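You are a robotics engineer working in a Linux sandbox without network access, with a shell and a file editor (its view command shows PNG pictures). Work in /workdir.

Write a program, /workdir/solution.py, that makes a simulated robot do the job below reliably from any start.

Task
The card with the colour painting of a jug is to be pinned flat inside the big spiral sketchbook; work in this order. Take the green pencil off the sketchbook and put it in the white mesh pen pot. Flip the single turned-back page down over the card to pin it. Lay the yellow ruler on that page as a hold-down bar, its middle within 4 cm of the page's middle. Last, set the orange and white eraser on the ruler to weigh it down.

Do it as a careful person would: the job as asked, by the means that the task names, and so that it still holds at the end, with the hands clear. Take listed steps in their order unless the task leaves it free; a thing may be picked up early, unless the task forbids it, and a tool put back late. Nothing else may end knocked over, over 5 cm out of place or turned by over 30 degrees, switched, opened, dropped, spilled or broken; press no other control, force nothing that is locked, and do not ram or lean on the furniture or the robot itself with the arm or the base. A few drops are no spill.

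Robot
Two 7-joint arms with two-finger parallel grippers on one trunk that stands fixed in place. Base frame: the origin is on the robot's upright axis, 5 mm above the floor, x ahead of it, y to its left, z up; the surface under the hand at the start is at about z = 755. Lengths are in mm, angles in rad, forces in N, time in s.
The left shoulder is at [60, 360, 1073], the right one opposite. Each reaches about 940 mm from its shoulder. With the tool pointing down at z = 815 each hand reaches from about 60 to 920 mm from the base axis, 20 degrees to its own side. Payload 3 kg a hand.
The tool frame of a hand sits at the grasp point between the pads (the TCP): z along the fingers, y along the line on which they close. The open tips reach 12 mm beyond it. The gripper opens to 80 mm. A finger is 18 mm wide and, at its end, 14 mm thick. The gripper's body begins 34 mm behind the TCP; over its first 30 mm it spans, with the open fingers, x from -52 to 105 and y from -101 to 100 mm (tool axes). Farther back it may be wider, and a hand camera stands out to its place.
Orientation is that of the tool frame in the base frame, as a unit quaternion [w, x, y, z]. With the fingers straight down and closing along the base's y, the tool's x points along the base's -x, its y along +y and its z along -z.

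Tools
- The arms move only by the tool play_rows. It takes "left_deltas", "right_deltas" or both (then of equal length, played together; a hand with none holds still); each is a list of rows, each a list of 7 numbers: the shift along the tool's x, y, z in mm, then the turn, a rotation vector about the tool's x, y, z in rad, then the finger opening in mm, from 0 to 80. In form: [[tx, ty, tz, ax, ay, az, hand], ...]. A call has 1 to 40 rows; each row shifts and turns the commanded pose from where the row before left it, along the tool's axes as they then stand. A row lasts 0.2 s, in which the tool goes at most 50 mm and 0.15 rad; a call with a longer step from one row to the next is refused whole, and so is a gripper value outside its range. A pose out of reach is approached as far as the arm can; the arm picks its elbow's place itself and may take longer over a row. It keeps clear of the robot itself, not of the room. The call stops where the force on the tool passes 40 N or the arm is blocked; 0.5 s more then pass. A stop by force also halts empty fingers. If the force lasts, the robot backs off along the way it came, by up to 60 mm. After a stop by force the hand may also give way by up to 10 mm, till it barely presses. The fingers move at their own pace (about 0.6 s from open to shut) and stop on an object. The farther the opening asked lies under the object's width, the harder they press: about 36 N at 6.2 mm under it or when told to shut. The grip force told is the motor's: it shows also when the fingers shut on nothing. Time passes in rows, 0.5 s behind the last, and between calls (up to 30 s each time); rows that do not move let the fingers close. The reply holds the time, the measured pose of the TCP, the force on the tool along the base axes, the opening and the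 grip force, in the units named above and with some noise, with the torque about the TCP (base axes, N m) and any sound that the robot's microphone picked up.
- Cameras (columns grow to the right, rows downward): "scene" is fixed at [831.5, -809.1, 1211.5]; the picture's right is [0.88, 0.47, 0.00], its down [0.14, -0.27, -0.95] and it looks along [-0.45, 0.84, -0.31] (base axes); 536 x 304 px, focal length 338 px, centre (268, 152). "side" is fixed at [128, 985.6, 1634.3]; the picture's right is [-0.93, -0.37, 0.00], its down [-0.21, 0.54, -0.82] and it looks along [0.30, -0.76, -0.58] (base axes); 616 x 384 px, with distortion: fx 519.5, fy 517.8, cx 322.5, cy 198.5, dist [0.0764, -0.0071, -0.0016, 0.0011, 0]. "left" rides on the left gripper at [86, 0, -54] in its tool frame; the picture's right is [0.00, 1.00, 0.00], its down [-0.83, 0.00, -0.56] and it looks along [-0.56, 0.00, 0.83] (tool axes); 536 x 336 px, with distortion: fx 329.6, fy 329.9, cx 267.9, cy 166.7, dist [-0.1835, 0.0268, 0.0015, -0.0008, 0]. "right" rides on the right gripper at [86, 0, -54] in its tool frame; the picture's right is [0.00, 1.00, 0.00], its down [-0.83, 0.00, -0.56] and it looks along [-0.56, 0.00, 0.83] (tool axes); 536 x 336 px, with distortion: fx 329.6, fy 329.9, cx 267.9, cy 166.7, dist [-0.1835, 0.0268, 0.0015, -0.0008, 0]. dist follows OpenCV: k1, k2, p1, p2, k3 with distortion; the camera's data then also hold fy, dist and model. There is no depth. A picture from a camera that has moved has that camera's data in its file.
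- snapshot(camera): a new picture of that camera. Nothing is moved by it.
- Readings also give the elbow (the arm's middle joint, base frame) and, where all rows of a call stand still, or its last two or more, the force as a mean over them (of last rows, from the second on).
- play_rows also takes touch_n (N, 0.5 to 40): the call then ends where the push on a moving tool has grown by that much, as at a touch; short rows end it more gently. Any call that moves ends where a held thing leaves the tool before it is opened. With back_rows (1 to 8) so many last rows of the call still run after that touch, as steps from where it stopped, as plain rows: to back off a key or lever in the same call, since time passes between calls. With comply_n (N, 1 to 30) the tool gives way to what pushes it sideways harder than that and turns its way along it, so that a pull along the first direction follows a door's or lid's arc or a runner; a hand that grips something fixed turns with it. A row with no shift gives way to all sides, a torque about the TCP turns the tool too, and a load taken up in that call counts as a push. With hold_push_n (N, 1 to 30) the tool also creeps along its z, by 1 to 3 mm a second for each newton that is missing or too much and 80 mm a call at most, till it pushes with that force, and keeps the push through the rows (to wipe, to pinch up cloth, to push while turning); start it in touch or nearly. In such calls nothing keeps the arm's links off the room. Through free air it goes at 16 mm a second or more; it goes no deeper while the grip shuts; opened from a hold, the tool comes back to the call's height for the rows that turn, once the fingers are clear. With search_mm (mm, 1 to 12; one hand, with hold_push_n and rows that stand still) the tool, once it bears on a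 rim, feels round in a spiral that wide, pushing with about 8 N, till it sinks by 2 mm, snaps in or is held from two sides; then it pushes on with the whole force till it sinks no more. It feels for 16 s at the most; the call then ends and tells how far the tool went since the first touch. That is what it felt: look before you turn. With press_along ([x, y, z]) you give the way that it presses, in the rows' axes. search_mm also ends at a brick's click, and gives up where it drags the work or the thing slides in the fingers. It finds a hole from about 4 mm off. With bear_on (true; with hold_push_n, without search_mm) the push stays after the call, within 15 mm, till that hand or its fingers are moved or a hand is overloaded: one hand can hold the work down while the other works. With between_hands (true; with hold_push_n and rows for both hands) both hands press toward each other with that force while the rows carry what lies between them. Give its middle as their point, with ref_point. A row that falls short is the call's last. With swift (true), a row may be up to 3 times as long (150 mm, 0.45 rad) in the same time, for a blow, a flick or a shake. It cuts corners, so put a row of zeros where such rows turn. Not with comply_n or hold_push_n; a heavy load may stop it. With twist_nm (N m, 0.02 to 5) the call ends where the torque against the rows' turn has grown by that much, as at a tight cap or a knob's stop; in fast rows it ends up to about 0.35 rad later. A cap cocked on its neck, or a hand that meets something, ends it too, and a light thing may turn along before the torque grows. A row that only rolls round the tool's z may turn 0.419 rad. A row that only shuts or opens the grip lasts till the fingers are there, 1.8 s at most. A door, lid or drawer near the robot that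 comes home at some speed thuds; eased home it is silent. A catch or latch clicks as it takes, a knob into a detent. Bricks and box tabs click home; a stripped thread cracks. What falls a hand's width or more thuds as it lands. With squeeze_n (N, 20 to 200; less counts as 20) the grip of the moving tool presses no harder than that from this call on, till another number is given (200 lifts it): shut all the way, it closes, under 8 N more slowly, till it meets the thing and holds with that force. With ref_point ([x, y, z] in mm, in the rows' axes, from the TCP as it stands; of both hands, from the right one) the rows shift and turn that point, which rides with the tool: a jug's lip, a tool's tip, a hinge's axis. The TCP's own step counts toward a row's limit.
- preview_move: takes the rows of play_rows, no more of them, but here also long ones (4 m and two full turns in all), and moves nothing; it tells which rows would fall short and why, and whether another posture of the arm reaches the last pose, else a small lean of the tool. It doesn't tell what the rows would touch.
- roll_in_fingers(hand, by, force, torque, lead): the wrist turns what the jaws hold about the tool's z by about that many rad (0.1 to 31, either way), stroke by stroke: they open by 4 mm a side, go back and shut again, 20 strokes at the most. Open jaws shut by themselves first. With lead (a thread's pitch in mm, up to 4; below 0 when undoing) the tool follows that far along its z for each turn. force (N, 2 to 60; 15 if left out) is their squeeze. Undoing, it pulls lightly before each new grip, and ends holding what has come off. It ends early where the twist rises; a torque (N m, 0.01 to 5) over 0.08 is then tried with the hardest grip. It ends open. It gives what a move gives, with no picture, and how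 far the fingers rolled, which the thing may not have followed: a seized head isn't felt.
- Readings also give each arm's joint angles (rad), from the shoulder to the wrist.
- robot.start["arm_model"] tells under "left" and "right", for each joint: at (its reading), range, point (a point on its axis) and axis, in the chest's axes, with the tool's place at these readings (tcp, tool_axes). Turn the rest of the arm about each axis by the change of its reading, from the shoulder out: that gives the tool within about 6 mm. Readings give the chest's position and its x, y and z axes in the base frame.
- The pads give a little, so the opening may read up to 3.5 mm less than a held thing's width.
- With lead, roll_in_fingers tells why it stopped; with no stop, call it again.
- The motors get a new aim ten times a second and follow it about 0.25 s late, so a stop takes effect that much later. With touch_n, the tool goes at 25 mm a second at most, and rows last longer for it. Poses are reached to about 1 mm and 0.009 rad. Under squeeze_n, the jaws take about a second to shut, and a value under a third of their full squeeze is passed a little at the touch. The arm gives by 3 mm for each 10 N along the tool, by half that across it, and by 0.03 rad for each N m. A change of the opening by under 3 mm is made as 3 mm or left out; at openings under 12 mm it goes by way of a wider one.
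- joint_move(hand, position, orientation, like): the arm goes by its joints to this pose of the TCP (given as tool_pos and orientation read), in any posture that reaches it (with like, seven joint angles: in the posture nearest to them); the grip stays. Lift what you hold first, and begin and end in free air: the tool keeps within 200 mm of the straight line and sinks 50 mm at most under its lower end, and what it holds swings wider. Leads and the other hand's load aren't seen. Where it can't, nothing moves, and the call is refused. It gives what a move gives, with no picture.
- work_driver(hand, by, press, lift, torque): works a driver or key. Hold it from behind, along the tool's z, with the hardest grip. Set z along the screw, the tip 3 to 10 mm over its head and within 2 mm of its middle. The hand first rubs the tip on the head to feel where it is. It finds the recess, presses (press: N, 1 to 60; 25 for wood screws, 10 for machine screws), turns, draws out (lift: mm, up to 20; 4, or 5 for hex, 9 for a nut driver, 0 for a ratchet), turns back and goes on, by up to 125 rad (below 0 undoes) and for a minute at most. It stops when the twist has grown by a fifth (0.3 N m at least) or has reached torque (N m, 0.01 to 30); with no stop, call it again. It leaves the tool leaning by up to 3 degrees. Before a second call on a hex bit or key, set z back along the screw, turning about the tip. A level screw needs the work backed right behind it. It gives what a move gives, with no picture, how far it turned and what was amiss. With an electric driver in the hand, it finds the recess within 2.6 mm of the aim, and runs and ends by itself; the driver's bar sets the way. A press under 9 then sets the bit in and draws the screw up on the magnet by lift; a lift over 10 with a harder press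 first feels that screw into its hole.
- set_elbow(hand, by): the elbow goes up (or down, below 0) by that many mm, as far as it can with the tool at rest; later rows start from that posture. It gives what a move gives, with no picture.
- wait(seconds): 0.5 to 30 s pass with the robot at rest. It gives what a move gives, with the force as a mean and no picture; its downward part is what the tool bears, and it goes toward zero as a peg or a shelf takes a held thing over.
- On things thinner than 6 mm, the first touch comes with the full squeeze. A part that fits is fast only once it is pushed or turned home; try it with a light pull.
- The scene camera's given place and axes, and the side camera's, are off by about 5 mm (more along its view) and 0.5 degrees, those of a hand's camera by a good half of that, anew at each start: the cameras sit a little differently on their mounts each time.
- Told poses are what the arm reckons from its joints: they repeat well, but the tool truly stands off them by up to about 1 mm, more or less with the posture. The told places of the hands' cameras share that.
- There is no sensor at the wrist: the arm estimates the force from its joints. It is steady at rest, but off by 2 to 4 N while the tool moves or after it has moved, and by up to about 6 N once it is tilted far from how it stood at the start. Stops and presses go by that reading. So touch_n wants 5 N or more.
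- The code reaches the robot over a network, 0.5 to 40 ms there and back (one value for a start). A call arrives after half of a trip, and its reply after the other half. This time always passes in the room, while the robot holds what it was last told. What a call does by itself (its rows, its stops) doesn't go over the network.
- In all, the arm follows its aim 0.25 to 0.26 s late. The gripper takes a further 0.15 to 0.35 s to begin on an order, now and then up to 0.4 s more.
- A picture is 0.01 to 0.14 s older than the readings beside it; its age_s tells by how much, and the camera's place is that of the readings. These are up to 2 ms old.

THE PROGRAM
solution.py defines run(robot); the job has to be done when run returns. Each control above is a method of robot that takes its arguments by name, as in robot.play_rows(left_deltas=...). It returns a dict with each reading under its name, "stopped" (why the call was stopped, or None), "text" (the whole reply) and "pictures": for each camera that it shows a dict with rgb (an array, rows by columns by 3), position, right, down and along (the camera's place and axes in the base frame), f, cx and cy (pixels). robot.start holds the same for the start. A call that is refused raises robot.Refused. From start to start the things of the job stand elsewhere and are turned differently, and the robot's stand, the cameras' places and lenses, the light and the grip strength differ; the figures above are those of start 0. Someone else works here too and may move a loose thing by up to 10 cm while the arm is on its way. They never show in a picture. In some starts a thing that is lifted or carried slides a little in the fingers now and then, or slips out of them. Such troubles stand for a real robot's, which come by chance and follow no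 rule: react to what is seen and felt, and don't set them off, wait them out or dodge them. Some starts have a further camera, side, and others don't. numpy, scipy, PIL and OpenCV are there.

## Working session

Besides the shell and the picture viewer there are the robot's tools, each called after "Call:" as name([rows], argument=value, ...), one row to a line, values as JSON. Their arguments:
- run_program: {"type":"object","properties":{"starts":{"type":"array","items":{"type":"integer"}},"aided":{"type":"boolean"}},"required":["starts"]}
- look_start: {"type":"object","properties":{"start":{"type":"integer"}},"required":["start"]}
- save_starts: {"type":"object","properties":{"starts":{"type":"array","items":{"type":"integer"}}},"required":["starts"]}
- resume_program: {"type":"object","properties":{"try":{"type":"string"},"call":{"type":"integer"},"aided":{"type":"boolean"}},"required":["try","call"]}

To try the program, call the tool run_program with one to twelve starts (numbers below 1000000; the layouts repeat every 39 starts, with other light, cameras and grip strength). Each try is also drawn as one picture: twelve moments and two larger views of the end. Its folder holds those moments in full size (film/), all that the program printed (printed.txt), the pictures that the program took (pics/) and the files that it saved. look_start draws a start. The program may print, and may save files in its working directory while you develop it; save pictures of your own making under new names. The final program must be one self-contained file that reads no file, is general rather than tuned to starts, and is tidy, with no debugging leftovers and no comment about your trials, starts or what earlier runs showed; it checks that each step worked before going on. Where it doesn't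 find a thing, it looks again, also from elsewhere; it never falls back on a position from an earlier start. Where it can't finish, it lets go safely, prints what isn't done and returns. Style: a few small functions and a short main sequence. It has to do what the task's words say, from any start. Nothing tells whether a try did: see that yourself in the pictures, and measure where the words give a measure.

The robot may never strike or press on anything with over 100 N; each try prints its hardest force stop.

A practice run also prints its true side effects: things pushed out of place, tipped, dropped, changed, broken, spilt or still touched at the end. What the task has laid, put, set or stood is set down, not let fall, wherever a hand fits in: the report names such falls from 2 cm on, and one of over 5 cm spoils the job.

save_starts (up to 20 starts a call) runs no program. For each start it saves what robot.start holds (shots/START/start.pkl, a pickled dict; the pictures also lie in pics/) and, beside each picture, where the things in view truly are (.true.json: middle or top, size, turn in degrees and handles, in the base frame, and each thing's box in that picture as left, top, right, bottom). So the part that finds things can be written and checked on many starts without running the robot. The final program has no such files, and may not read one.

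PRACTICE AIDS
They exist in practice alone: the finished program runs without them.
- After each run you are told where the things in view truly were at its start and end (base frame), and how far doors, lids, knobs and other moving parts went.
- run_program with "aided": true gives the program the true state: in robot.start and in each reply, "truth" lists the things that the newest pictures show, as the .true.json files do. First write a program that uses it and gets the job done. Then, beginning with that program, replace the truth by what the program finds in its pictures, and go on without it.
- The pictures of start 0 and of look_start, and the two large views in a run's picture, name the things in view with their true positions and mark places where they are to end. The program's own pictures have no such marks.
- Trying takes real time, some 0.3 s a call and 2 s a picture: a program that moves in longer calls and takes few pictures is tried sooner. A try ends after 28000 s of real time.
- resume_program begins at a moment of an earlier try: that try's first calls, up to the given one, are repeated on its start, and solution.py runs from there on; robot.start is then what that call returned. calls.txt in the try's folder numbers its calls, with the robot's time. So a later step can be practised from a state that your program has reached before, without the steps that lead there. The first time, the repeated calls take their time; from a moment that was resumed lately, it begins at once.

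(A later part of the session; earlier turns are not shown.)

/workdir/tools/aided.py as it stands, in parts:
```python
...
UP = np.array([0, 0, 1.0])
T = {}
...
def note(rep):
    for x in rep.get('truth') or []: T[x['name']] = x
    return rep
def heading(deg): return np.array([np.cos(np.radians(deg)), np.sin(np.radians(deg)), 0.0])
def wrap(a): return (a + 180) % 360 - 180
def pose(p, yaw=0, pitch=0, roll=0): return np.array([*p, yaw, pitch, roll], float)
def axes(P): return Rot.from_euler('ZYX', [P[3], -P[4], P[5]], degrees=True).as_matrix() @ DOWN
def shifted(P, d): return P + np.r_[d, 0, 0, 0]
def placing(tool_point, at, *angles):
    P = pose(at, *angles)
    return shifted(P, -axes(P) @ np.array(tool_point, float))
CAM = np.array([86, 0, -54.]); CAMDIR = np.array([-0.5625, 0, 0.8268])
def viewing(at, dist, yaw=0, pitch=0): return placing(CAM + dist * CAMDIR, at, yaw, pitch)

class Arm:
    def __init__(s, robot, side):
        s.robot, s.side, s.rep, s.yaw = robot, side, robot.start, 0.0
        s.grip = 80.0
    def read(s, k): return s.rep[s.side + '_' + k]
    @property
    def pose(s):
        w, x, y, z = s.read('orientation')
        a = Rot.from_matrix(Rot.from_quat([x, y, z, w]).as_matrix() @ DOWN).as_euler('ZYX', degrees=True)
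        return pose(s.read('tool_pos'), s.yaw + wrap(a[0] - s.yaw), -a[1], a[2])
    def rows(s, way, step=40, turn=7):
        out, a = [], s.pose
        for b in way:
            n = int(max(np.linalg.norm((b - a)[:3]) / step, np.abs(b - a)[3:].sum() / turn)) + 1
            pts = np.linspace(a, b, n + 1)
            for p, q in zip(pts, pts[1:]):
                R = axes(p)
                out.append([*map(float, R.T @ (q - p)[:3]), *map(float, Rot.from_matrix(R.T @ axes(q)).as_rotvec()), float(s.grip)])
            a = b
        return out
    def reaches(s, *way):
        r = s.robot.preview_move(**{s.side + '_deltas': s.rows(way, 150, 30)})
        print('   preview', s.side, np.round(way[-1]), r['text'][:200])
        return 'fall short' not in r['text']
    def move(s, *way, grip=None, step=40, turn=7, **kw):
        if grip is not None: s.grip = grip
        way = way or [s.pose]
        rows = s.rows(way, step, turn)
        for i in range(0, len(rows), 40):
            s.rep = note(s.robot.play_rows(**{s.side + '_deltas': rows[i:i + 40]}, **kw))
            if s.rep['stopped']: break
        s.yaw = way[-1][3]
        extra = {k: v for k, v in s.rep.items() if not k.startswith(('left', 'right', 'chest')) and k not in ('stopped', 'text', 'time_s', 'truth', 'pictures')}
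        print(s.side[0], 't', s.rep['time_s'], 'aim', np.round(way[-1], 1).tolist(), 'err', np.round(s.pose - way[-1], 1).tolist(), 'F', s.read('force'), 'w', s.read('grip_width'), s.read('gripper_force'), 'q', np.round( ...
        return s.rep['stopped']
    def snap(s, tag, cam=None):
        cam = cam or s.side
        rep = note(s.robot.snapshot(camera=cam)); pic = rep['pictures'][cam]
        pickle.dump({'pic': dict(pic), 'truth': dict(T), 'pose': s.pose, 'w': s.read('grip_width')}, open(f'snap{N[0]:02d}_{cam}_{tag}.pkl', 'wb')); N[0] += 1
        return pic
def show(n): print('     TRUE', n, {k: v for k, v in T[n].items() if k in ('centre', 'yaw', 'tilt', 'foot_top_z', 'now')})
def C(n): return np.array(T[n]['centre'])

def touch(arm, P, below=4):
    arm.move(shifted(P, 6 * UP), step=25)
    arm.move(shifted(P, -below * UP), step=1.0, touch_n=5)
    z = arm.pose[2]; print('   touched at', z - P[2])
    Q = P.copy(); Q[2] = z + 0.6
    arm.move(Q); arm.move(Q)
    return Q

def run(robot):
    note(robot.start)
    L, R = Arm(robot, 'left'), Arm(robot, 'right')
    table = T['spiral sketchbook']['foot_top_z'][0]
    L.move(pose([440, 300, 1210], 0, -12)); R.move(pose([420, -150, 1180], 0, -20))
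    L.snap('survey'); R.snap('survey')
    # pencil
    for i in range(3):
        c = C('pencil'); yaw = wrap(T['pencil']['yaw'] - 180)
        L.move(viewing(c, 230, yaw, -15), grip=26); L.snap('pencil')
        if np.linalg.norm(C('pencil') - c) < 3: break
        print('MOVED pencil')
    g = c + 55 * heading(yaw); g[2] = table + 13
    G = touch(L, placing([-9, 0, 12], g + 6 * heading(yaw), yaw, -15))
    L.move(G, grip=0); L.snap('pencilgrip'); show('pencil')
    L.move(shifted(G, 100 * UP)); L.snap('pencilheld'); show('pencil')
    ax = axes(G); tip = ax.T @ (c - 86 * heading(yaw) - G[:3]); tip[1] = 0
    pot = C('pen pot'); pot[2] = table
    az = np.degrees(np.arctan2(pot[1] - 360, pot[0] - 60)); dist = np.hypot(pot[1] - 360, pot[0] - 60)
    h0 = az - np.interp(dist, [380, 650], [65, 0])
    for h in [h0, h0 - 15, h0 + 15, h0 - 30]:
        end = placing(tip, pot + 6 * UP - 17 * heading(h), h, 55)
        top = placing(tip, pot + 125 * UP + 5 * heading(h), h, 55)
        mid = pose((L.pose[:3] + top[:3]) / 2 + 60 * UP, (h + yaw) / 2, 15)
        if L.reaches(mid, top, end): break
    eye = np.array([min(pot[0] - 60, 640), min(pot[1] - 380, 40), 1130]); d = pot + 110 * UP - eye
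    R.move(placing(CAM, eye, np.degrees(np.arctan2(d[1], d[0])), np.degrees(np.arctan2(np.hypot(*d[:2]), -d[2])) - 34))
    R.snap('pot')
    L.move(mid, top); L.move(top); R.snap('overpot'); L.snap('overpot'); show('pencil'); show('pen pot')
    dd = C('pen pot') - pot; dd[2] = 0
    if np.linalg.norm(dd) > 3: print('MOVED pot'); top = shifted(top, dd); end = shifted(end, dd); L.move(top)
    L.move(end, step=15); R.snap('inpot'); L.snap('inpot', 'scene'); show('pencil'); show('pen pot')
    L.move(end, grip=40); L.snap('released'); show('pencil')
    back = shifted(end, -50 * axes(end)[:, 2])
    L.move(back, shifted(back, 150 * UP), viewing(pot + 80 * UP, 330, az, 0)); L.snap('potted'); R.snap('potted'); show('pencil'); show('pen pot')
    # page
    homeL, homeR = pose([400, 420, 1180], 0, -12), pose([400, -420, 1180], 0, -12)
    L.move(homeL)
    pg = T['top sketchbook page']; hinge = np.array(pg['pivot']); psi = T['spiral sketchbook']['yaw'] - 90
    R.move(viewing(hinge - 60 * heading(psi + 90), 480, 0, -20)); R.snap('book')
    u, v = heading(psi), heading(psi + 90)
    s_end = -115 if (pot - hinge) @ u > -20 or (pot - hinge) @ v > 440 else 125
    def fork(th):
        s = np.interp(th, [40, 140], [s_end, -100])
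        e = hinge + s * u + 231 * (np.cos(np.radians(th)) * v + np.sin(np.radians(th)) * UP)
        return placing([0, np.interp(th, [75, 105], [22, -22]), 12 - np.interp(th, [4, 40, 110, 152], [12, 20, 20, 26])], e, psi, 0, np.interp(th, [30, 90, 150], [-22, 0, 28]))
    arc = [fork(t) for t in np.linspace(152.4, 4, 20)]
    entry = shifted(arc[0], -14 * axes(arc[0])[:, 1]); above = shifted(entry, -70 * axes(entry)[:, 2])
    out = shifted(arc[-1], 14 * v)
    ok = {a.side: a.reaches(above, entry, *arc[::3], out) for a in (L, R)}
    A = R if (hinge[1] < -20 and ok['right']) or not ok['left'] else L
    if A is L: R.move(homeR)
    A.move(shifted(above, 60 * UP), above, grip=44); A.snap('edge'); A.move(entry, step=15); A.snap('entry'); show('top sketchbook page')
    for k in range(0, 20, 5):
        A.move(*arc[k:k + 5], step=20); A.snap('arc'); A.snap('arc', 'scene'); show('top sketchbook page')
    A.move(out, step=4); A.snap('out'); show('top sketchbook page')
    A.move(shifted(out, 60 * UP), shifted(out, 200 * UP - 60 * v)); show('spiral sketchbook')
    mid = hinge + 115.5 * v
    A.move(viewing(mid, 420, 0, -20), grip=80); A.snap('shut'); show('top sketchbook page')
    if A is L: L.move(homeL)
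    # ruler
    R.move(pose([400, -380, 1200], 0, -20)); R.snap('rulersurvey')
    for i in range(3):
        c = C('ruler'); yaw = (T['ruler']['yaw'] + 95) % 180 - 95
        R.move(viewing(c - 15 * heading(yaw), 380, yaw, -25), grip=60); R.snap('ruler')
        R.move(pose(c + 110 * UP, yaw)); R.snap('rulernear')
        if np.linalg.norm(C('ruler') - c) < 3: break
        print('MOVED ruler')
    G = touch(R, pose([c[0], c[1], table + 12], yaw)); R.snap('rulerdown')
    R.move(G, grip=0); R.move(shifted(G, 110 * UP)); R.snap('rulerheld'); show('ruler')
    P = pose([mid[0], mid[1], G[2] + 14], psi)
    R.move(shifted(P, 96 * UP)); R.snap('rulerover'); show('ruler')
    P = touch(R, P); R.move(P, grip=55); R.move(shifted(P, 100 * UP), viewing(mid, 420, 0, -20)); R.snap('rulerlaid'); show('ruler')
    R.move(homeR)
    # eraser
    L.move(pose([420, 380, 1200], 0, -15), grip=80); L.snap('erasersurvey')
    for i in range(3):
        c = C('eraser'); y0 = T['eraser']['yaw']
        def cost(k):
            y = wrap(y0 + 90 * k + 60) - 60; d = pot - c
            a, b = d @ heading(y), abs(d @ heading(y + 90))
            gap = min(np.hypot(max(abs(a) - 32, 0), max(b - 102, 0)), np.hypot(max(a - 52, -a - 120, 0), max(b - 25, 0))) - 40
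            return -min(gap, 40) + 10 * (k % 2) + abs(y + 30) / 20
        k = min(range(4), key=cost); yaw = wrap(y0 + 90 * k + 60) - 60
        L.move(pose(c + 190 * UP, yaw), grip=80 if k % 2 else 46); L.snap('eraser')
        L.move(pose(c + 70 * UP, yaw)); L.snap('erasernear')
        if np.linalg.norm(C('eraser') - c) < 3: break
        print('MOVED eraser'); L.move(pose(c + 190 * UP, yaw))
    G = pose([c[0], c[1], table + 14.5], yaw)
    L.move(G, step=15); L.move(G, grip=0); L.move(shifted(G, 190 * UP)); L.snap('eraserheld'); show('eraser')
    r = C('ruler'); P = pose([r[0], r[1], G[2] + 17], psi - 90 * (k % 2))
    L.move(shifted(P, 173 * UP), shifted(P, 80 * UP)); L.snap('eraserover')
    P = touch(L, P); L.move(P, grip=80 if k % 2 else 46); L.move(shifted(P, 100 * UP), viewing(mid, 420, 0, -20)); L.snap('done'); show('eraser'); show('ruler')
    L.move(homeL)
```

View /workdir/out/m.png

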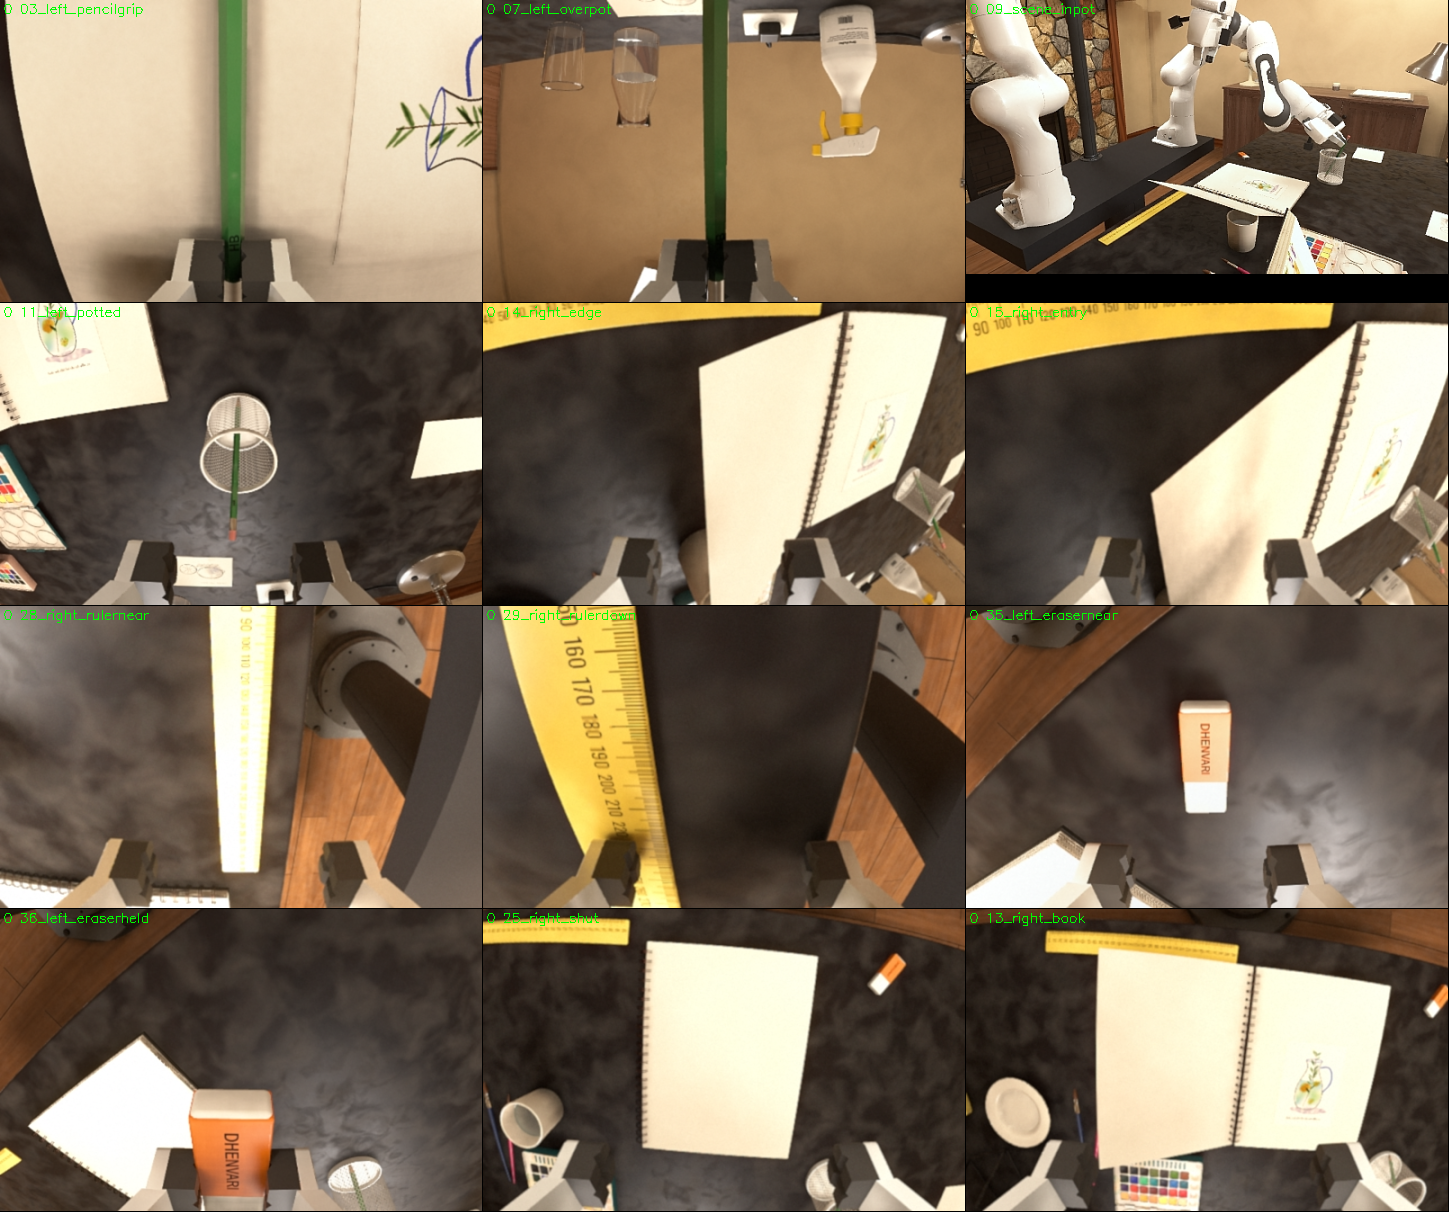

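```bash
cd /workdir; python3 - <<'E'
s=open('tools/aided.py').read()
s=s.replace("""    for x in rep.get('truth') or []: T[x['name']] = x
""","""    for x in rep.get('truth') or []:
        o = T.get(x['name'])
        if o and x['name'] not in BUSY and np.linalg.norm(np.subtract(o['centre'], x['centre'])) > 3: print('!! CHANGED', x['name'], o['centre'], o.get('yaw'), '->', x['centre'], x.get('yaw'))
        T[x['name']] = x
""").replace("N = [0]","N = [0]; BUSY = {'top sketchbook page'}")
s=s.replace("""        s.grip = 80.0
""","""        s.grip = 80.0; s.aim = s.pose
""").replace("out, a = [], s.pose","out, a = [], s.aim").replace("way = way or [s.pose]","way = way or [s.aim]")
s=s.replace("""        s.yaw = way[-1][3]
""","""        s.yaw = way[-1][3]
        e = np.abs(s.pose - way[-1]); short = e[:3].max() > 4 or e[3:].max() > 2
        s.aim = s.pose if short or s.rep['stopped'] else way[-1]
        if (short or s.rep['stopped']) and 'touch_n' not in kw: print('!! SHORT', np.round(e), [l for l in s.rep['text'].split('\\n') if not l.startswith(('left_', 'right_', 'chest', 'time'))])
        if 'heard' in s.rep: print('!! heard', s.rep['heard'], s.rep['time_s'])
""").replace("s.rep['stopped'] or '', extra or '')","(s.rep['stopped'] or '')[:70])")
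s=s.replace("def C(n)","""def inhand(a, n):
    P = a.pose; print('!! in hand', n, np.round(axes(P).T @ (C(n) - P[:3])), 'yaw', round(wrap(T[n]['yaw'] - P[3])), 'tilt', T[n]['tilt'], 'w', a.read('grip_width'))
def C(n)""")
s=s.replace("arm.move(Q); arm.move(Q)","arm.move(shifted(Q, 1.0 * UP)); arm.move(Q)")
a=s.index("    # pencil"); b=s.index("    # page")
s=s[:a]+'''    # pencil
    homeL, homeR = pose([400, 420, 1180], 0, -12), pose([400, -420, 1180], 0, -12)
    R.move(homeR)
    for i in range(3):
        c = C('pencil'); yaw = (T['pencil']['yaw'] + 170) % 180 - 170
        L.move(viewing(c, 230, yaw, -20), grip=26); L.snap('pencil')
        g = c + 55 * heading(yaw); g[2] = T['pencil']['foot_top_z'][0]
        G = placing([-9, 0, 12], g + 5 * heading(yaw), yaw, -20)
        L.move(shifted(G, 35 * UP)); L.snap('pencillow')
        if np.linalg.norm(C('pencil') - c) < 3: break
    G = touch(L, G); BUSY.add('pencil')
    L.move(G, grip=0); inhand(L, 'pencil')
    L.move(shifted(G, 150 * UP)); L.snap('pencilheld'); inhand(L, 'pencil')
    ax = axes(G); tip = ax.T @ (c - 86 * heading(yaw) - G[:3]); tip[1] = 0
    pot = C('pen pot'); pot[2] = table
    az = np.degrees(np.arctan2(pot[1] - 360, pot[0] - 60)); dist = np.hypot(pot[1] - 360, pot[0] - 60)
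    h0 = az - np.interp(dist, [330, 380, 450, 750, 880], [100, 75, 50, 40, 20])
    for h in [h0, h0 - 15, h0 + 15, h0 - 30]:
        end = placing(tip, pot + 6 * UP - 17 * heading(h), h, 50)
        top = placing(tip, pot + 125 * UP + 5 * heading(h), h, 50)
        mid = pose([*(L.pose[:2] + top[:2]) / 2, top[2]], (h + yaw) / 2, 15)
        if L.reaches(mid, top, end): break
        print('!! heading fails')
    L.move(mid, top); inhand(L, 'pencil')
    eye = pot + 450 * heading(-118) + 340 * UP; eye[0] = max(eye[0], 340); eye[1] = min(eye[1], 40); d = pot + 130 * UP - eye
    R.move(placing(CAM, eye, np.degrees(np.arctan2(d[1], d[0])), np.degrees(np.arctan2(np.hypot(*d[:2]), -d[2])) - 34))
    R.snap('overpot'); L.snap('overpot'); L.snap('overpot', 'scene')
    dd = C('pen pot') - pot; dd[2] = 0
    if np.linalg.norm(dd) > 3: top = shifted(top, dd); end = shifted(end, dd); L.move(top); pot += dd
    L.move(end, step=15); R.snap('inpot'); L.snap('inpot'); inhand(L, 'pencil')
    L.move(end, grip=40)
    back = shifted(end, -50 * axes(end)[:, 2])
    R.move(homeR)
    L.move(back, shifted(back, 150 * UP), viewing(pot + 80 * UP, 330, az, -10)); L.snap('potted'); show('pencil'); show('pen pot')
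'''+s[b:]
s=s.replace("""    ok = {a.side: a.reaches(above, entry, *arc[::3], out) for a in (L, R)}
    A = R if (hinge[1] < -20 and ok['right']) or not ok['left'] else L
    if A is L: R.move(homeR)
""","""    A = R if R.reaches(above, entry, *arc[::3], out, shifted(out, 25 * v)) else L
    if A is L: R.move(homeR); print('!! left flips', L.reaches(above, entry, *arc[::3], out))
""").replace("A.snap('entry'); ","").replace("""    for k in range(0, 20, 5):
        A.move(*arc[k:k + 5], step=20); A.snap('arc'); A.snap('arc', 'scene'); show('top sketchbook page')
    A.move(out, step=4); A.snap('out');""","""    A.move(*arc[:10], step=20); A.snap('arc'); show('top sketchbook page'); A.move(*arc[10:], step=20); show('top sketchbook page')
    A.move(out, step=1);""").replace("np.linspace(152.4, 4, 20)","np.linspace(152.4, 3, 20)").replace("[4, 40, 110, 152], [12, 20, 20, 26]","[3, 40, 110, 152], [13, 20, 20, 26]")
s=s.replace("R.move(pose(c + 110 * UP, yaw)); R.snap('rulernear')","R.move(pose(c + 130 * UP, yaw), pose(c + 45 * UP, yaw)); R.snap('rulerlow')").replace("        print('MOVED ruler')","        R.move(pose(c + 130 * UP, yaw))")
s=s.replace("R.move(G, grip=0); R.move(shifted(G, 110 * UP)); R.snap('rulerheld'); show('ruler')","BUSY.add('ruler'); R.move(G, grip=0); inhand(R, 'ruler'); R.move(shifted(G, 110 * UP)); inhand(R, 'ruler')").replace("R.snap('rulerover'); show('ruler')","R.snap('rulerover'); inhand(R, 'ruler')")
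s=s.replace("L.move(pose(c + 70 * UP, yaw)); L.snap('erasernear')","L.move(pose(c + 45 * UP, yaw)); L.snap('eraserlow')").replace("L.move(G, step=15); L.move(G, grip=0); L.move(shifted(G, 190 * UP)); L.snap('eraserheld'); show('eraser')","L.move(G, step=15); BUSY.add('eraser'); L.move(G, grip=0); inhand(L, 'eraser'); L.move(shifted(G, 190 * UP)); inhand(L, 'eraser')").replace("L.snap('eraserover')","L.snap('eraserover'); inhand(L, 'eraser')")
s+="    print('\\n' * 3000)\n"
open('tools/aided.py','w').write(s)
E
cp tools/aided.py solution.py
```

```text
(no output)
```

Call:
run_program(starts=[1,4,5,13,19,20,26,37], aided=true)

```text
start 1: the program ran to its end; ended at 132 s after 90 calls; force stops 0; side effects: ruler was let fall 2 cm into its place; picture: runs/005_start1/film.png
truly, at the start (base frame, mm): pencil middle [406.0, 147.0, 776.0], turned 96.0 degrees; pen pot middle [474.0, 563.0, 809.0], turned 64.0 degrees; top sketchbook page middle [511.0, -72.0, 822.0], turned to 151.7 degrees (shut 0.0, open 178.0); ruler middle [401.0, -274.0, 761.0], turned -35.0 degrees; spiral sketchbook middle [487.0, 140.0, 769.0], turned 96.0 degrees; eraser middle [322.0, 489.0, 766.0], turned 78.0 degrees; rinse cup middle [623.0, -120.0, 798.0], turned 96.0 degrees; used umber paint pan middle [732.0, -63.0, 775.0], turned -84.0 degrees; used olive paint pan middle [734.0, -82.0, 775.0], turned -84.0 degrees; used sap green paint pan middle [730.0, -45.0, 775.0], turned -84.0 degrees; used sepia paint pan middle [736.0, -100.0, 775.0], turned -84.0 degrees; used sienna paint pan middle [727.0, -26.0, 775.0], turned -84.0 degrees; used slate paint pan middle [738.0, -119.0, 775.0], turned -84.0 degrees; used black paint pan middle [740.0, -137.0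, 775.0], turned -84.0 degrees; used indigo paint pan middle [752.0, -61.0, 775.0], turned -84.0 degrees; used turquoise paint pan middle [754.0, -79.0, 775.0], turned -84.0 degrees
truly, at the end (base frame, mm): pencil middle [488.0, 556.0, 835.0], turned 159.0 degrees; pen pot middle [474.0, 563.0, 809.0], turned 64.0 degrees; top sketchbook page middle [487.0, 146.0, 773.0], turned to 0.4 degrees (shut 0.0, open 178.0); ruler middle [487.0, 153.0, 775.0], turned 6.0 degrees; spiral sketchbook middle [487.0, 140.0, 769.0], turned 97.0 degrees; eraser middle [487.0, 152.0, 782.0], turned 6.0 degrees
truly, parts that move: top sketchbook page turns from 0 (shut) to 178 (open) degrees: 151.7 at the start, 0.4 to 151.7 on the way, 0.4 at the end

start 4: the program ran to its end; ended at 119 s after 89 calls; force stops 0; side effects: none; picture: runs/005_start4/film.png
truly, at the start (base frame, mm): pencil middle [507.0, 82.0, 785.0], turned 91.0 degrees; pen pot middle [890.0, 319.0, 818.0], turned -73.0 degrees; top sketchbook page middle [591.0, -146.0, 831.0], turned to 151.7 degrees (shut 0.0, open 178.0); ruler middle [522.0, -446.0, 771.0], turned -47.0 degrees; spiral sketchbook middle [587.0, 68.0, 779.0], turned 91.0 degrees; eraser middle [552.0, 311.0, 775.0], turned 36.0 degrees; rinse cup middle [697.0, -205.0, 807.0], turned 91.0 degrees; painted jug card middle [617.0, 74.0, 782.0], turned 91.0 degrees
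truly, at the end (base frame, mm): pencil middle [905.0, 315.0, 844.0], turned 153.0 degrees; pen pot middle [890.0, 318.0, 818.0], turned -73.0 degrees; top sketchbook page middle [587.0, 73.0, 783.0], turned to 0.4 degrees (shut 0.0, open 178.0); ruler middle [587.0, 72.0, 784.0], turned 1.0 degrees; spiral sketchbook middle [587.0, 67.0, 779.0], turned 91.0 degrees; eraser middle [589.0, 72.0, 792.0], turned 1.0 degrees
truly, parts that move: top sketchbook page turns from 0 (shut) to 178 (open) degrees: 151.7 at the start, 0.4 to 151.7 on the way, 0.4 at the end; water mister trigger turns from 0 (shut) to 20 (open) degrees: -0 at the start, -0 to -0 on the way, -0 at the end

start 5: the program ran to its end; ended at 118 s after 90 calls; force stops 0; side effects: none; picture: runs/005_start5/film.png
truly, at the start (base frame, mm): pencil middle [423.0, 115.0, 768.0], turned 89.0 degrees; pen pot middle [724.0, 188.0, 801.0], turned -169.0 degrees; top sketchbook page middle [498.0, -117.0, 814.0], turned to 151.7 degrees (shut 0.0, open 178.0); ruler middle [406.0, -192.0, 754.0], turned 139.0 degrees; spiral sketchbook middle [503.0, 97.0, 762.0], turned 89.0 degrees; eraser middle [517.0, 505.0, 758.0], turned -130.0 degrees; painted jug card middle [533.0, 102.0, 765.0], turned 89.0 degrees; rinse cup middle [601.0, -180.0, 790.0], turned 89.0 degrees; used sienna paint pan middle [718.0, -101.0, 767.0], turned -91.0 degrees; used sap green paint pan middle [717.0, -119.0, 767.0], turned -91.0 degrees; used umber paint pan middle [717.0, -138.0, 767.0], turned -91.0 degrees; used olive paint pan middle [717.0, -156.0, 767.0], turned -91.0 degrees
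truly, at the end (base frame, mm): pencil middle [731.0, 174.0, 827.0], turned 122.0 degrees; pen pot middle [724.0, 188.0, 801.0], turned -169.0 degrees; top sketchbook page middle [503.0, 103.0, 766.0], turned to 0.4 degrees (shut 0.0, open 178.0); ruler middle [501.0, 103.0, 767.0], turned 179.0 degrees; spiral sketchbook middle [503.0, 97.0, 762.0], turned 89.0 degrees; eraser middle [500.0, 104.0, 775.0], turned 179.0 degrees
truly, parts that move: top sketchbook page turns from 0 (shut) to 178 (open) degrees: 151.7 at the start, 0.4 to 151.7 on the way, 0.4 at the end

start 13: the program ran to its end; ended at 124 s after 85 calls; force stops 0; side effects: none; picture: runs/005_start13/film.png
truly, at the start (base frame, mm): pencil middle [421.0, 36.0, 779.0], turned 88.0 degrees; pen pot middle [451.0, 461.0, 812.0], turned 100.0 degrees; top sketchbook page middle [492.0, -196.0, 825.0], turned to 151.7 degrees (shut 0.0, open 178.0); ruler middle [471.0, -183.0, 764.0], turned -1.0 degrees; spiral sketchbook middle [500.0, 18.0, 773.0], turned 88.0 degrees; eraser middle [565.0, 347.0, 769.0], turned 151.0 degrees; rinse cup middle [594.0, -261.0, 801.0], turned 88.0 degrees; used sienna paint pan middle [712.0, -184.0, 778.0], turned -92.0 degrees; used sap green paint pan middle [711.0, -203.0, 778.0], turned -92.0 degrees; painted jug card middle [531.0, 22.0, 776.0], turned 88.0 degrees; used teal paint pan middle [733.0, -185.0, 778.0], turned -92.0 degrees; used umber paint pan middle [711.0, -221.0, 778.0], turned -92.0 degrees; used sky blue paint pan middle [732.0, -204.0, 778.0], turned -92.0 degrees; used olive paint pan middle [710.0, -240.0, 778.0], turned -92.0 degrees; used indigo paint pan middle [731.0, -222.0, 778.0], turned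 -92.0 degrees; used rose red paint pan middle [754.0, -186.0, 778.0], turned -92.0 degrees
truly, at the end (base frame, mm): pencil middle [460.0, 449.0, 838.0], turned 127.0 degrees; pen pot middle [452.0, 461.0, 812.0], turned 100.0 degrees; top sketchbook page middle [501.0, 23.0, 777.0], turned to 0.4 degrees (shut 0.0, open 178.0); ruler middle [500.0, 23.0, 778.0], turned -2.0 degrees; spiral sketchbook middle [500.0, 17.0, 773.0], turned 88.0 degrees; eraser middle [501.0, 22.0, 785.0], turned -2.0 degrees
truly, parts that move: top sketchbook page turns from 0 (shut) to 178 (open) degrees: 151.7 at the start, 0.4 to 151.7 on the way, 0.4 at the end

start 19: the program ran to its end; ended at 120 s after 85 calls; force stops 0; side effects: none; picture: runs/005_start19/film.png
truly, at the start (base frame, mm): pencil middle [454.0, 94.0, 781.0], turned 96.0 degrees; pen pot middle [532.0, 305.0, 813.0], turned -143.0 degrees; top sketchbook page middle [556.0, -127.0, 826.0], turned to 151.7 degrees (shut 0.0, open 178.0); ruler middle [457.0, -208.0, 766.0], turned -155.0 degrees; spiral sketchbook middle [535.0, 86.0, 774.0], turned 96.0 degrees; eraser middle [518.0, 503.0, 770.0], turned -105.0 degrees; rinse cup middle [667.0, -177.0, 802.0], turned 96.0 degrees; used sap green paint pan middle [775.0, -103.0, 779.0], turned -84.0 degrees; used umber paint pan middle [777.0, -121.0, 779.0], turned -84.0 degrees; used sienna paint pan middle [773.0, -84.0, 779.0], turned -84.0 degrees; used olive paint pan middle [778.0, -140.0, 779.0], turned -84.0 degrees; used sepia paint pan middle [780.0, -158.0, 779.0], turned -84.0 degrees; used slate paint pan middle [782.0, -177.0, 779.0], turned -84.0 degrees; used sky blue paint pan middle [795.0,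 -101.0, 779.0], turned -84.0 degrees; used indigo paint pan middle [797.0, -119.0, 779.0], turned -84.0 degrees; used teal paint pan middle [794.0, -82.0, 779.0], turned -84.0 degrees
truly, at the end (base frame, mm): pencil middle [541.0, 292.0, 839.0], turned 124.0 degrees; pen pot middle [532.0, 305.0, 813.0], turned -143.0 degrees; top sketchbook page middle [535.0, 92.0, 778.0], turned to 0.4 degrees (shut 0.0, open 178.0); ruler middle [534.0, 90.0, 779.0], turned -174.0 degrees; spiral sketchbook middle [535.0, 86.0, 774.0], turned 96.0 degrees; eraser middle [533.0, 90.0, 787.0], turned 6.0 degrees
truly, parts that move: top sketchbook page turns from 0 (shut) to 178 (open) degrees: 151.7 at the start, 0.4 to 151.7 on the way, 0.4 at the end

start 20: the program ran to its end; ended at 158 s after 89 calls; force stops 0; side effects: ruler was dropped, not set down; eraser was dropped, not set down; ruler was let fall 9 cm into its place; picture: runs/005_start20/film.png
truly, at the start (base frame, mm): pencil middle [432.0, 111.0, 783.0], turned 91.0 degrees; pen pot middle [577.0, 427.0, 815.0], turned -3.0 degrees; top sketchbook page middle [516.0, -117.0, 828.0], turned to 151.7 degrees (shut 0.0, open 178.0); ruler middle [446.0, -349.0, 768.0], turned 86.0 degrees; spiral sketchbook middle [512.0, 97.0, 776.0], turned 91.0 degrees; eraser middle [540.0, 537.0, 772.0], turned -146.0 degrees; rinse cup middle [622.0, -175.0, 804.0], turned 91.0 degrees; used sap green paint pan middle [736.0, -110.0, 781.0], turned -89.0 degrees; used umber paint pan middle [736.0, -129.0, 781.0], turned -89.0 degrees; used sienna paint pan middle [735.0, -92.0, 781.0], turned -89.0 degrees; used olive paint pan middle [736.0, -148.0, 781.0], turned -89.0 degrees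; used sepia paint pan middle [737.0, -166.0, 781.0], turned -89.0 degrees
truly, at the end (base frame, mm): pencil middle [590.0, 418.0, 841.0], turned 143.0 degrees; pen pot middle [577.0, 427.0, 815.0], turned -3.0 degrees; top sketchbook page middle [512.0, 104.0, 780.0], turned to 0.4 degrees (shut 0.0, open 178.0); ruler middle [441.0, -348.0, 768.0], turned 86.0 degrees; spiral sketchbook middle [512.0, 98.0, 776.0], turned 91.0 degrees; eraser middle [439.0, -292.0, 775.0], turned 154.0 degrees
truly, parts that move: top sketchbook page turns from 0 (shut) to 178 (open) degrees: 151.7 at the start, 0.4 to 151.7 on the way, 0.4 at the end

start 26: the program ran to its end; ended at 117 s after 85 calls; force stops 0; side effects: none; picture: runs/005_start26/film.png
truly, at the start (base frame, mm): pencil middle [382.0, 10.0, 771.0], turned 92.0 degrees; pen pot middle [573.0, 488.0, 803.0], turned -50.0 degrees; top sketchbook page middle [472.0, -216.0, 816.0], turned to 151.7 degrees (shut 0.0, open 178.0); ruler middle [360.0, -484.0, 756.0], turned -27.0 degrees; spiral sketchbook middle [462.0, -2.0, 764.0], turned 92.0 degrees; eraser middle [303.0, 244.0, 760.0], turned 101.0 degrees; rinse cup middle [579.0, -272.0, 792.0], turned 92.0 degrees; used umber paint pan middle [692.0, -223.0, 769.0], turned -88.0 degrees; used sap green paint pan middle [691.0, -204.0, 769.0], turned -88.0 degrees; used olive paint pan middle [693.0, -241.0, 769.0], turned -88.0 degrees; used sienna paint pan middle [690.0, -186.0, 769.0], turned -88.0 degrees; used sepia paint pan middle [694.0, -260.0, 769.0], turned -88.0 degrees; used slate paint pan middle [694.0, -278.0, 769.0], turned -88.0 degrees; used indigo paint pan middle [713.0, -222.0, 769.0],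 turned -88.0 degrees; used sky blue paint pan middle [712.0, -203.0, 769.0], turned -88.0 degrees; used turquoise paint pan middle [713.0, -240.0, 769.0], turned -88.0 degrees
truly, at the end (base frame, mm): pencil middle [584.0, 478.0, 829.0], turned 147.0 degrees; pen pot middle [573.0, 488.0, 803.0], turned -50.0 degrees; top sketchbook page middle [462.0, 3.0, 768.0], turned to 0.4 degrees (shut 0.0, open 178.0); ruler middle [463.0, 2.0, 769.0], turned 2.0 degrees; spiral sketchbook middle [462.0, -2.0, 764.0], turned 92.0 degrees; eraser middle [463.0, 1.0, 777.0], turned -178.0 degrees
truly, parts that move: top sketchbook page turns from 0 (shut) to 178 (open) degrees: 151.7 at the start, 0.4 to 151.7 on the way, 0.4 at the end

start 37: the program ran to its end; ended at 121 s after 88 calls; force stops 0; side effects: brush pot was pushed out of place; sketchbook was pushed out of place; picture: runs/005_start37/film.png
truly, at the start (base frame, mm): pencil middle [422.0, 78.0, 774.0], turned 91.0 degrees; pen pot middle [432.0, 346.0, 807.0], turned 130.0 degrees; top sketchbook page middle [508.0, -150.0, 820.0], turned to 151.7 degrees (shut 0.0, open 178.0); ruler middle [466.0, -458.0, 759.0], turned 101.0 degrees; spiral sketchbook middle [503.0, 64.0, 768.0], turned 91.0 degrees; eraser middle [507.0, 487.0, 764.0], turned -121.0 degrees; rinse cup middle [614.0, -208.0, 796.0], turned 91.0 degrees
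truly, at the end (base frame, mm): pencil middle [313.0, 521.0, 832.0], turned 22.0 degrees; pen pot middle [327.0, 527.0, 807.0], turned 51.0 degrees; top sketchbook page middle [456.0, 131.0, 769.0], turned to 178.0 degrees (shut 0.0, open 178.0); ruler middle [503.0, 68.0, 759.0], turned -179.0 degrees; spiral sketchbook middle [300.0, 295.0, 768.0], turned 134.0 degrees; eraser middle [503.0, 68.0, 777.0], turned 1.0 degrees; painted jug card middle [316.0, 320.0, 771.0], turned 134.0 degrees
truly, parts that move: top sketchbook page turns from 0 (shut) to 178 (open) degrees: 151.7 at the start, 115.9 to 178 on the way, 178 at the end
```

```bash
cd /workdir; for s in 1 4 5 13 19 20 26 37; do echo "== $s"; grep -E "^!!|touched|fall short" runs/005_start$s/printed.txt | sed 's/\.0\b//g; s/, / /g; s/  */ /g; s/\(touched at [-0-9]*\..\)[0-9]*/\1/; s/!! in hand//' | cut -c1-210 | tr '\n' '|' | cut -c1-2300; echo; done
```

```text
== 1
 touched at 0.2| pencil [49. 0. 30.] yaw 180 tilt 0 w 5.9| pencil [49. -0. 29.] yaw 180 tilt 0 w 5.9| pencil [49. 0. 29.] yaw 180 tilt 70 w 5.9| pencil [48. -0. 29.] yaw 180 tilt 70 w 5.9|!! heard thud 60.3| touched at 0.3| ruler [ 0. -0. 12.] yaw 0 tilt 0 w 33| ruler [-0. -0. 11.] yaw 0 tilt 0 w 33| ruler [ 1. 0. 12.] yaw 0 tilt 0 w 33|!! SHORT [0. 0. 1. 0. 0. 0.] ["right joints allow a turn about the tool's z of: [1.745 -5.061]" 'stopped in row 4 (right hand): the held thing left the tool; the commanded pose is now the measured one']| touched at 2|!! CHANGED eraser [322 489 766] 78 -> [384 481 766] 85| eraser [ 0. -0. 8.] yaw 0 tilt 0 w 21.1| eraser [-0. 0. 8.] yaw 0 tilt 0 w 21.1| eraser [-0. -0. 9.] yaw 0 tilt 0 w 21.1| touched at -0.7|

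== 4
!! CHANGED pencil [507 82 785] 91 -> [466 88 785] 90| touched at 1.4| pencil [49. -0. 30.] yaw -179 tilt 73 w 6.1| pencil [49. -1. 29.] yaw -179 tilt 73 w 6.1| pencil [48. -1. 29.] yaw -178 tilt 83 w 6.1| pencil [49. -2. 29.] yaw -178 tilt 83 w 6.1|!! SHORT [ 5. 2. 2. 5. 10. 0.] ['left hand out of reach approached as far as the arm can: row 18 (row 18: the arm is stretched; short by 3 mm and 0.087 rad)' "left joints allow a turn about the tool's z of: [3.|!! SHORT [1. 1. 5. 0. 0. 0.] ["right joints allow a turn about the tool's z of: [1.396 -5.061]"]|!! SHORT [1. 1. 6. 0. 0. 0.] ["right joints allow a turn about the tool's z of: [1.047 -5.061]"]| touched at 0.8| ruler [-0. -0. 12.] yaw 0 tilt 0 w 32.9| ruler [-1. -0. 12.] yaw 0 tilt 0 w 32.9| ruler [-0. -1. 12.] yaw 0 tilt 0 w 32.9| touched at -0.1| eraser [-1. -0. 8.] yaw 0 tilt 0 w 21.2| eraser [-1. 0. 9.] yaw 0 tilt 0 w 21.2| eraser [-1. -0. 9.] yaw 0 tilt 0 w 21.2| touched at -0.5|

== 5
 touched at -0.3| pencil [49. 0. 30.] yaw 180 tilt 0 w 5.8| pencil [49. -0. 29.] yaw -180 tilt 0 w 5.8| pencil [49. 1. 29.] yaw 179 tilt 70 w 5.8| pencil [49. 0. 30.] yaw 179 tilt 70 w 5.8|!! SHORT [3. 1. 4. 0. 0. 0.] ["right joints allow a turn about the tool's z of: [1.222 -5.236]"]| touched at 0.2| ruler [ 0. -0. 11.] yaw 180 tilt 0 w 32.6| ruler [ 1. 1. 12.] yaw 180 tilt 0 w 32.6| ruler [ 0. 1. 11.] yaw -180 tilt 0 w 32.6| touched at -0.1|!! CHANGED eraser [517 505 758] -130 -> [547 494 758] -132|!! CHANGED eraser [547 494 758] -132 -> [550 492 758] -132|!! CHANGED eraser [550 492 758] -132 -> [570 485 758] -132| eraser [ 1. -0. 8.] yaw 180 tilt 0 w 21.1| eraser [1. 0. 9.] yaw 180 tilt 0 w 21.1| eraser [ 1. -0. 8.] yaw 180 tilt 1 w 21.1| touched at -0.2|

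== 13
 touched at 0.4| pencil [48. -0. 29.] yaw -180 tilt 0 w 5.7| pencil [48. -0. 29.] yaw -180 tilt 0 w 5.7| pencil [48. 1. 29.] yaw 179 tilt 70 w 5.7| pencil [48. -0. 30.] yaw -180 tilt 70 w 5.7| touched at 0.2| ruler [ 0. 0. 11.] yaw 0 tilt 0 w 32.7| ruler [-0. 1. 11.] yaw 0 tilt 0 w 32.7| ruler [-1. 1. 10.] yaw 0 tilt 0 w 32.7| touched at -0.5| eraser [-1. -0. 8.] yaw 0 tilt 0 w 21| eraser [-1. 0. 8.] yaw 0 tilt 0 w 21| eraser [-1. 0. 7.] yaw 0 tilt 0 w 21| touched at -1.2|

== 19
 touched at 0.2| pencil [48. 0. 30.] yaw 179 tilt 0 w 5.7| pencil [49. 0. 31.] yaw 180 tilt 18 w 5.4| pencil [49. 1. 31.] yaw 178 tilt 70 w 5.4| pencil [49. -0. 32.] yaw 178 tilt 70 w 5.4|!! SHORT [0. 1. 5. 0. 0. 0.] ["right joints allow a turn about the tool's z of: [1.571 -5.061]"]|!! SHORT [1. 0. 5. 0. 0. 0.] ["right joints allow a turn about the tool's z of: [1.047 -5.061]"]| touched at 0.6| ruler [ 0. 0. 11.] yaw 180 tilt 0 w 32.7| ruler [ 0. 0. 11.] yaw 180 tilt 0 w 32.7| ruler [-0. -1. 12.] yaw 180 tilt 0 w 32.7| touched at -0.6| eraser [-1. 0. 9.] yaw 0 tilt 0 w 21.1| eraser [-0. -0. 9.] yaw 0 tilt 0 w 21.1| eraser [ 1. -0. 11.] yaw 0 tilt 0 w 21.1| touched at 1.7|

== 20
 touched at 0.2| pencil [48. -0. 29.] yaw 180 tilt 0 w 5.9| pencil [47. 0. 30.] yaw -180 tilt 0 w 5.9| pencil [48. 0. 29.] yaw 178 tilt 70 w 5.9| pencil [48. 0. 29.] yaw 179 tilt 70 w 5.9|!! heard thud 57.1| touched at 0.7| ruler [ 0. 0. 11.] yaw -180 tilt 0 w 32.9|!! SHORT [0. 0. 0. 0. 0. 0.] ["right joints allow a turn about the tool's z of: [0.524 -5.411]" 'heard: thud' 'stopped in row 3 (right hand): the held thing left the tool; the commanded pose is now the measured|!! heard thud 78.4| ruler [ 1. -4. 121.] yaw -180 tilt 0 w 0| ruler [ 78. -449. 125.] yaw 85 tilt 0 w 0| touched at -1.1| eraser [ 1. -0. 8.] yaw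 -90 tilt 0 w 61.3| eraser [ 0. -0. 9.] yaw -90 tilt 0 w 61.3|!! SHORT [ 7. 61. 95. 2. 0. 0.] ['left hand out of reach approached as far as the arm can: row 22 (row 22: the arm would meet the other arm; short by 23 mm and 0.017 rad)' "left joints allow a turn about the to| eraser [ 0. -0. 8.] yaw -90 tilt 0 w 61.3|!! SHORT [ 8. 61. 169. 2. 0. 0.] ['left hand out of reach approached as far as the arm can: row 1 (row 1: the arm would meet the other arm; short by 22 mm and 0 rad)' "left joints allow a turn about the tool's | touched at 170.5|!! SHORT [ 7. 60. 2. 2. 0. 0.] ['left hand out of reach approached as far as the arm can: row 1 (row 1: the arm would meet the other arm; short by 30 mm and 0.017 rad)' "left joints allow a turn about the tool'|!! SHORT [ 7. 60. 0. 2. 0. 0.] ['left hand out of reach approached as far as the arm can: row 1 (row 1: the arm would meet the other arm; short by 30 mm and 0.017 rad)' "left joints allow a turn about the tool'|!! SHORT [ 7. 60. 0. 2. 0. 0.] ['left hand out of reach approached as far as the arm can: row 1 (row 1: the arm would meet the other arm; short by 30 mm and 0.017 rad)' "left joints allow a turn about the tool'|!! heard thud 153.3|!! SHORT [ 23. 391. 135. 87. 20. 0.] ['left hand out of reach approached as far as the arm can: row 1 (row 1: the arm would meet the other arm; short by 39 mm and 0.017 rad)' "left joints allow a turn about the|

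== 26
 touched at -0.1| pencil [48. 0. 30.] yaw 180 tilt 0 w 5.8| pencil [48. -0. 29.] yaw 180 tilt 1 w 5.8| pencil [47. 0. 30.] yaw 180 tilt 70 w 5.8| pencil [48. -0. 30.] yaw 180 tilt 70 w 5.8|!! heard thud 58.1| touched at 0.5| ruler [-1. 0. 11.] yaw 0 tilt 0 w 32.9| ruler [-0. 0. 12.] yaw 0 tilt 0 w 32.9| ruler [-1. 1. 12.] yaw 0 tilt 0 w 32.9| touched at 0| eraser [-0. 0. 9.] yaw 180 tilt 0 w 21.1| eraser [0. 0. 8.] yaw 180 tilt 0 w 21.1| eraser [0. 0. 9.] yaw 180 tilt 1 w 21.1| touched at 0.3|

== 37
 touched at 0.2| pencil [48. -0. 30.] yaw 180 tilt 0 w 6| pencil [48. -1. 29.] yaw -180 tilt 1 w 6| pencil [47. -1. 30.] yaw 179 tilt 70 w 6| pencil [48. 0. 30.] yaw -179 tilt 70 w 6| preview right [626. 204. 787. 1. 0. -22.] right hand would fall short: row 10 11 12 (row 10: the arm is stretched; short by 46 mm and 0.017 rad; no clear posture reaches the last pose from here)| preview left [626. 179. 787. 1. 0. -22.] left hand would fall short: row 5 6 7 (row 5: the arm would meet the other arm; short by 71 mm and 0.052 rad; another posture of the arm reaches the last pose)|!! left flips False|!! SHORT [ 1. 101. 86. 0. 2. 4.] ['left hand out of reach approached as far as the arm can: row 16 (row 16: the arm would meet the other arm; short by 24 mm and 0.017 rad)' "left joints allow a turn about the t|!! SHORT [ 1. 68. 147. 0. 2. 4.] ['left hand out of reach approached as far as the arm can: row 1 (row 1: the arm would meet the other arm; short by 13 mm and 0 rad)' "left joints allow a turn about the tool's |!! SHORT [129. 147. 25. 0. 2. 27.] ['left hand out of reach approached as far as the arm can: row 1 (row 1: the arm would meet the other arm; short by 19 mm and 0.017 rad)' "left joints allow a turn about the t|!! SHORT [0. 2. 5. 0. 0. 0.] ["left joints allow a turn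 about the tool's z of: [4.538 -2.443]"]|!! SHORT [1. 1. 4. 0. 0. 1.] ["left joints allow a turn about the tool's z of: [4.538 -2.443]"]| touched at -0.2| ruler [ 1. 1. 10.] yaw 180 tilt 0 w 33| ruler [ 1. 1. 10.] yaw 180 tilt 0 w 33|!! CHANGED pen pot [432 346 807] 130 -> [332 518 807] 60|!! CHANGED spiral sketchbook [503 64 768] 91 -> [307 291 768] 130|!! CHANGED painted jug card [533 70 771] 91 -> [324 315 771] 131| ruler [ 0. 0. 11.] yaw -180 tilt 1 w 33|!! CHANGED pen pot [332 518 807] 60 -> [327 525 807] 52|!! CHANGED spiral sketchbook [307 291 768] 130 -> [301 293 768] 133|!! CHANGED painted jug card [324 315 771] 131 -> [318 318 771] 133| touched at -2.2| eraser [-2. -0. 7.] yaw 0 tilt 0 w 21.2| eraser [-1. 0. 9.] yaw 0 tilt 0 w 21.2| eraser [-1. 0. 14.] yaw 0 tilt 1 w 20.9| touched at 3|
```

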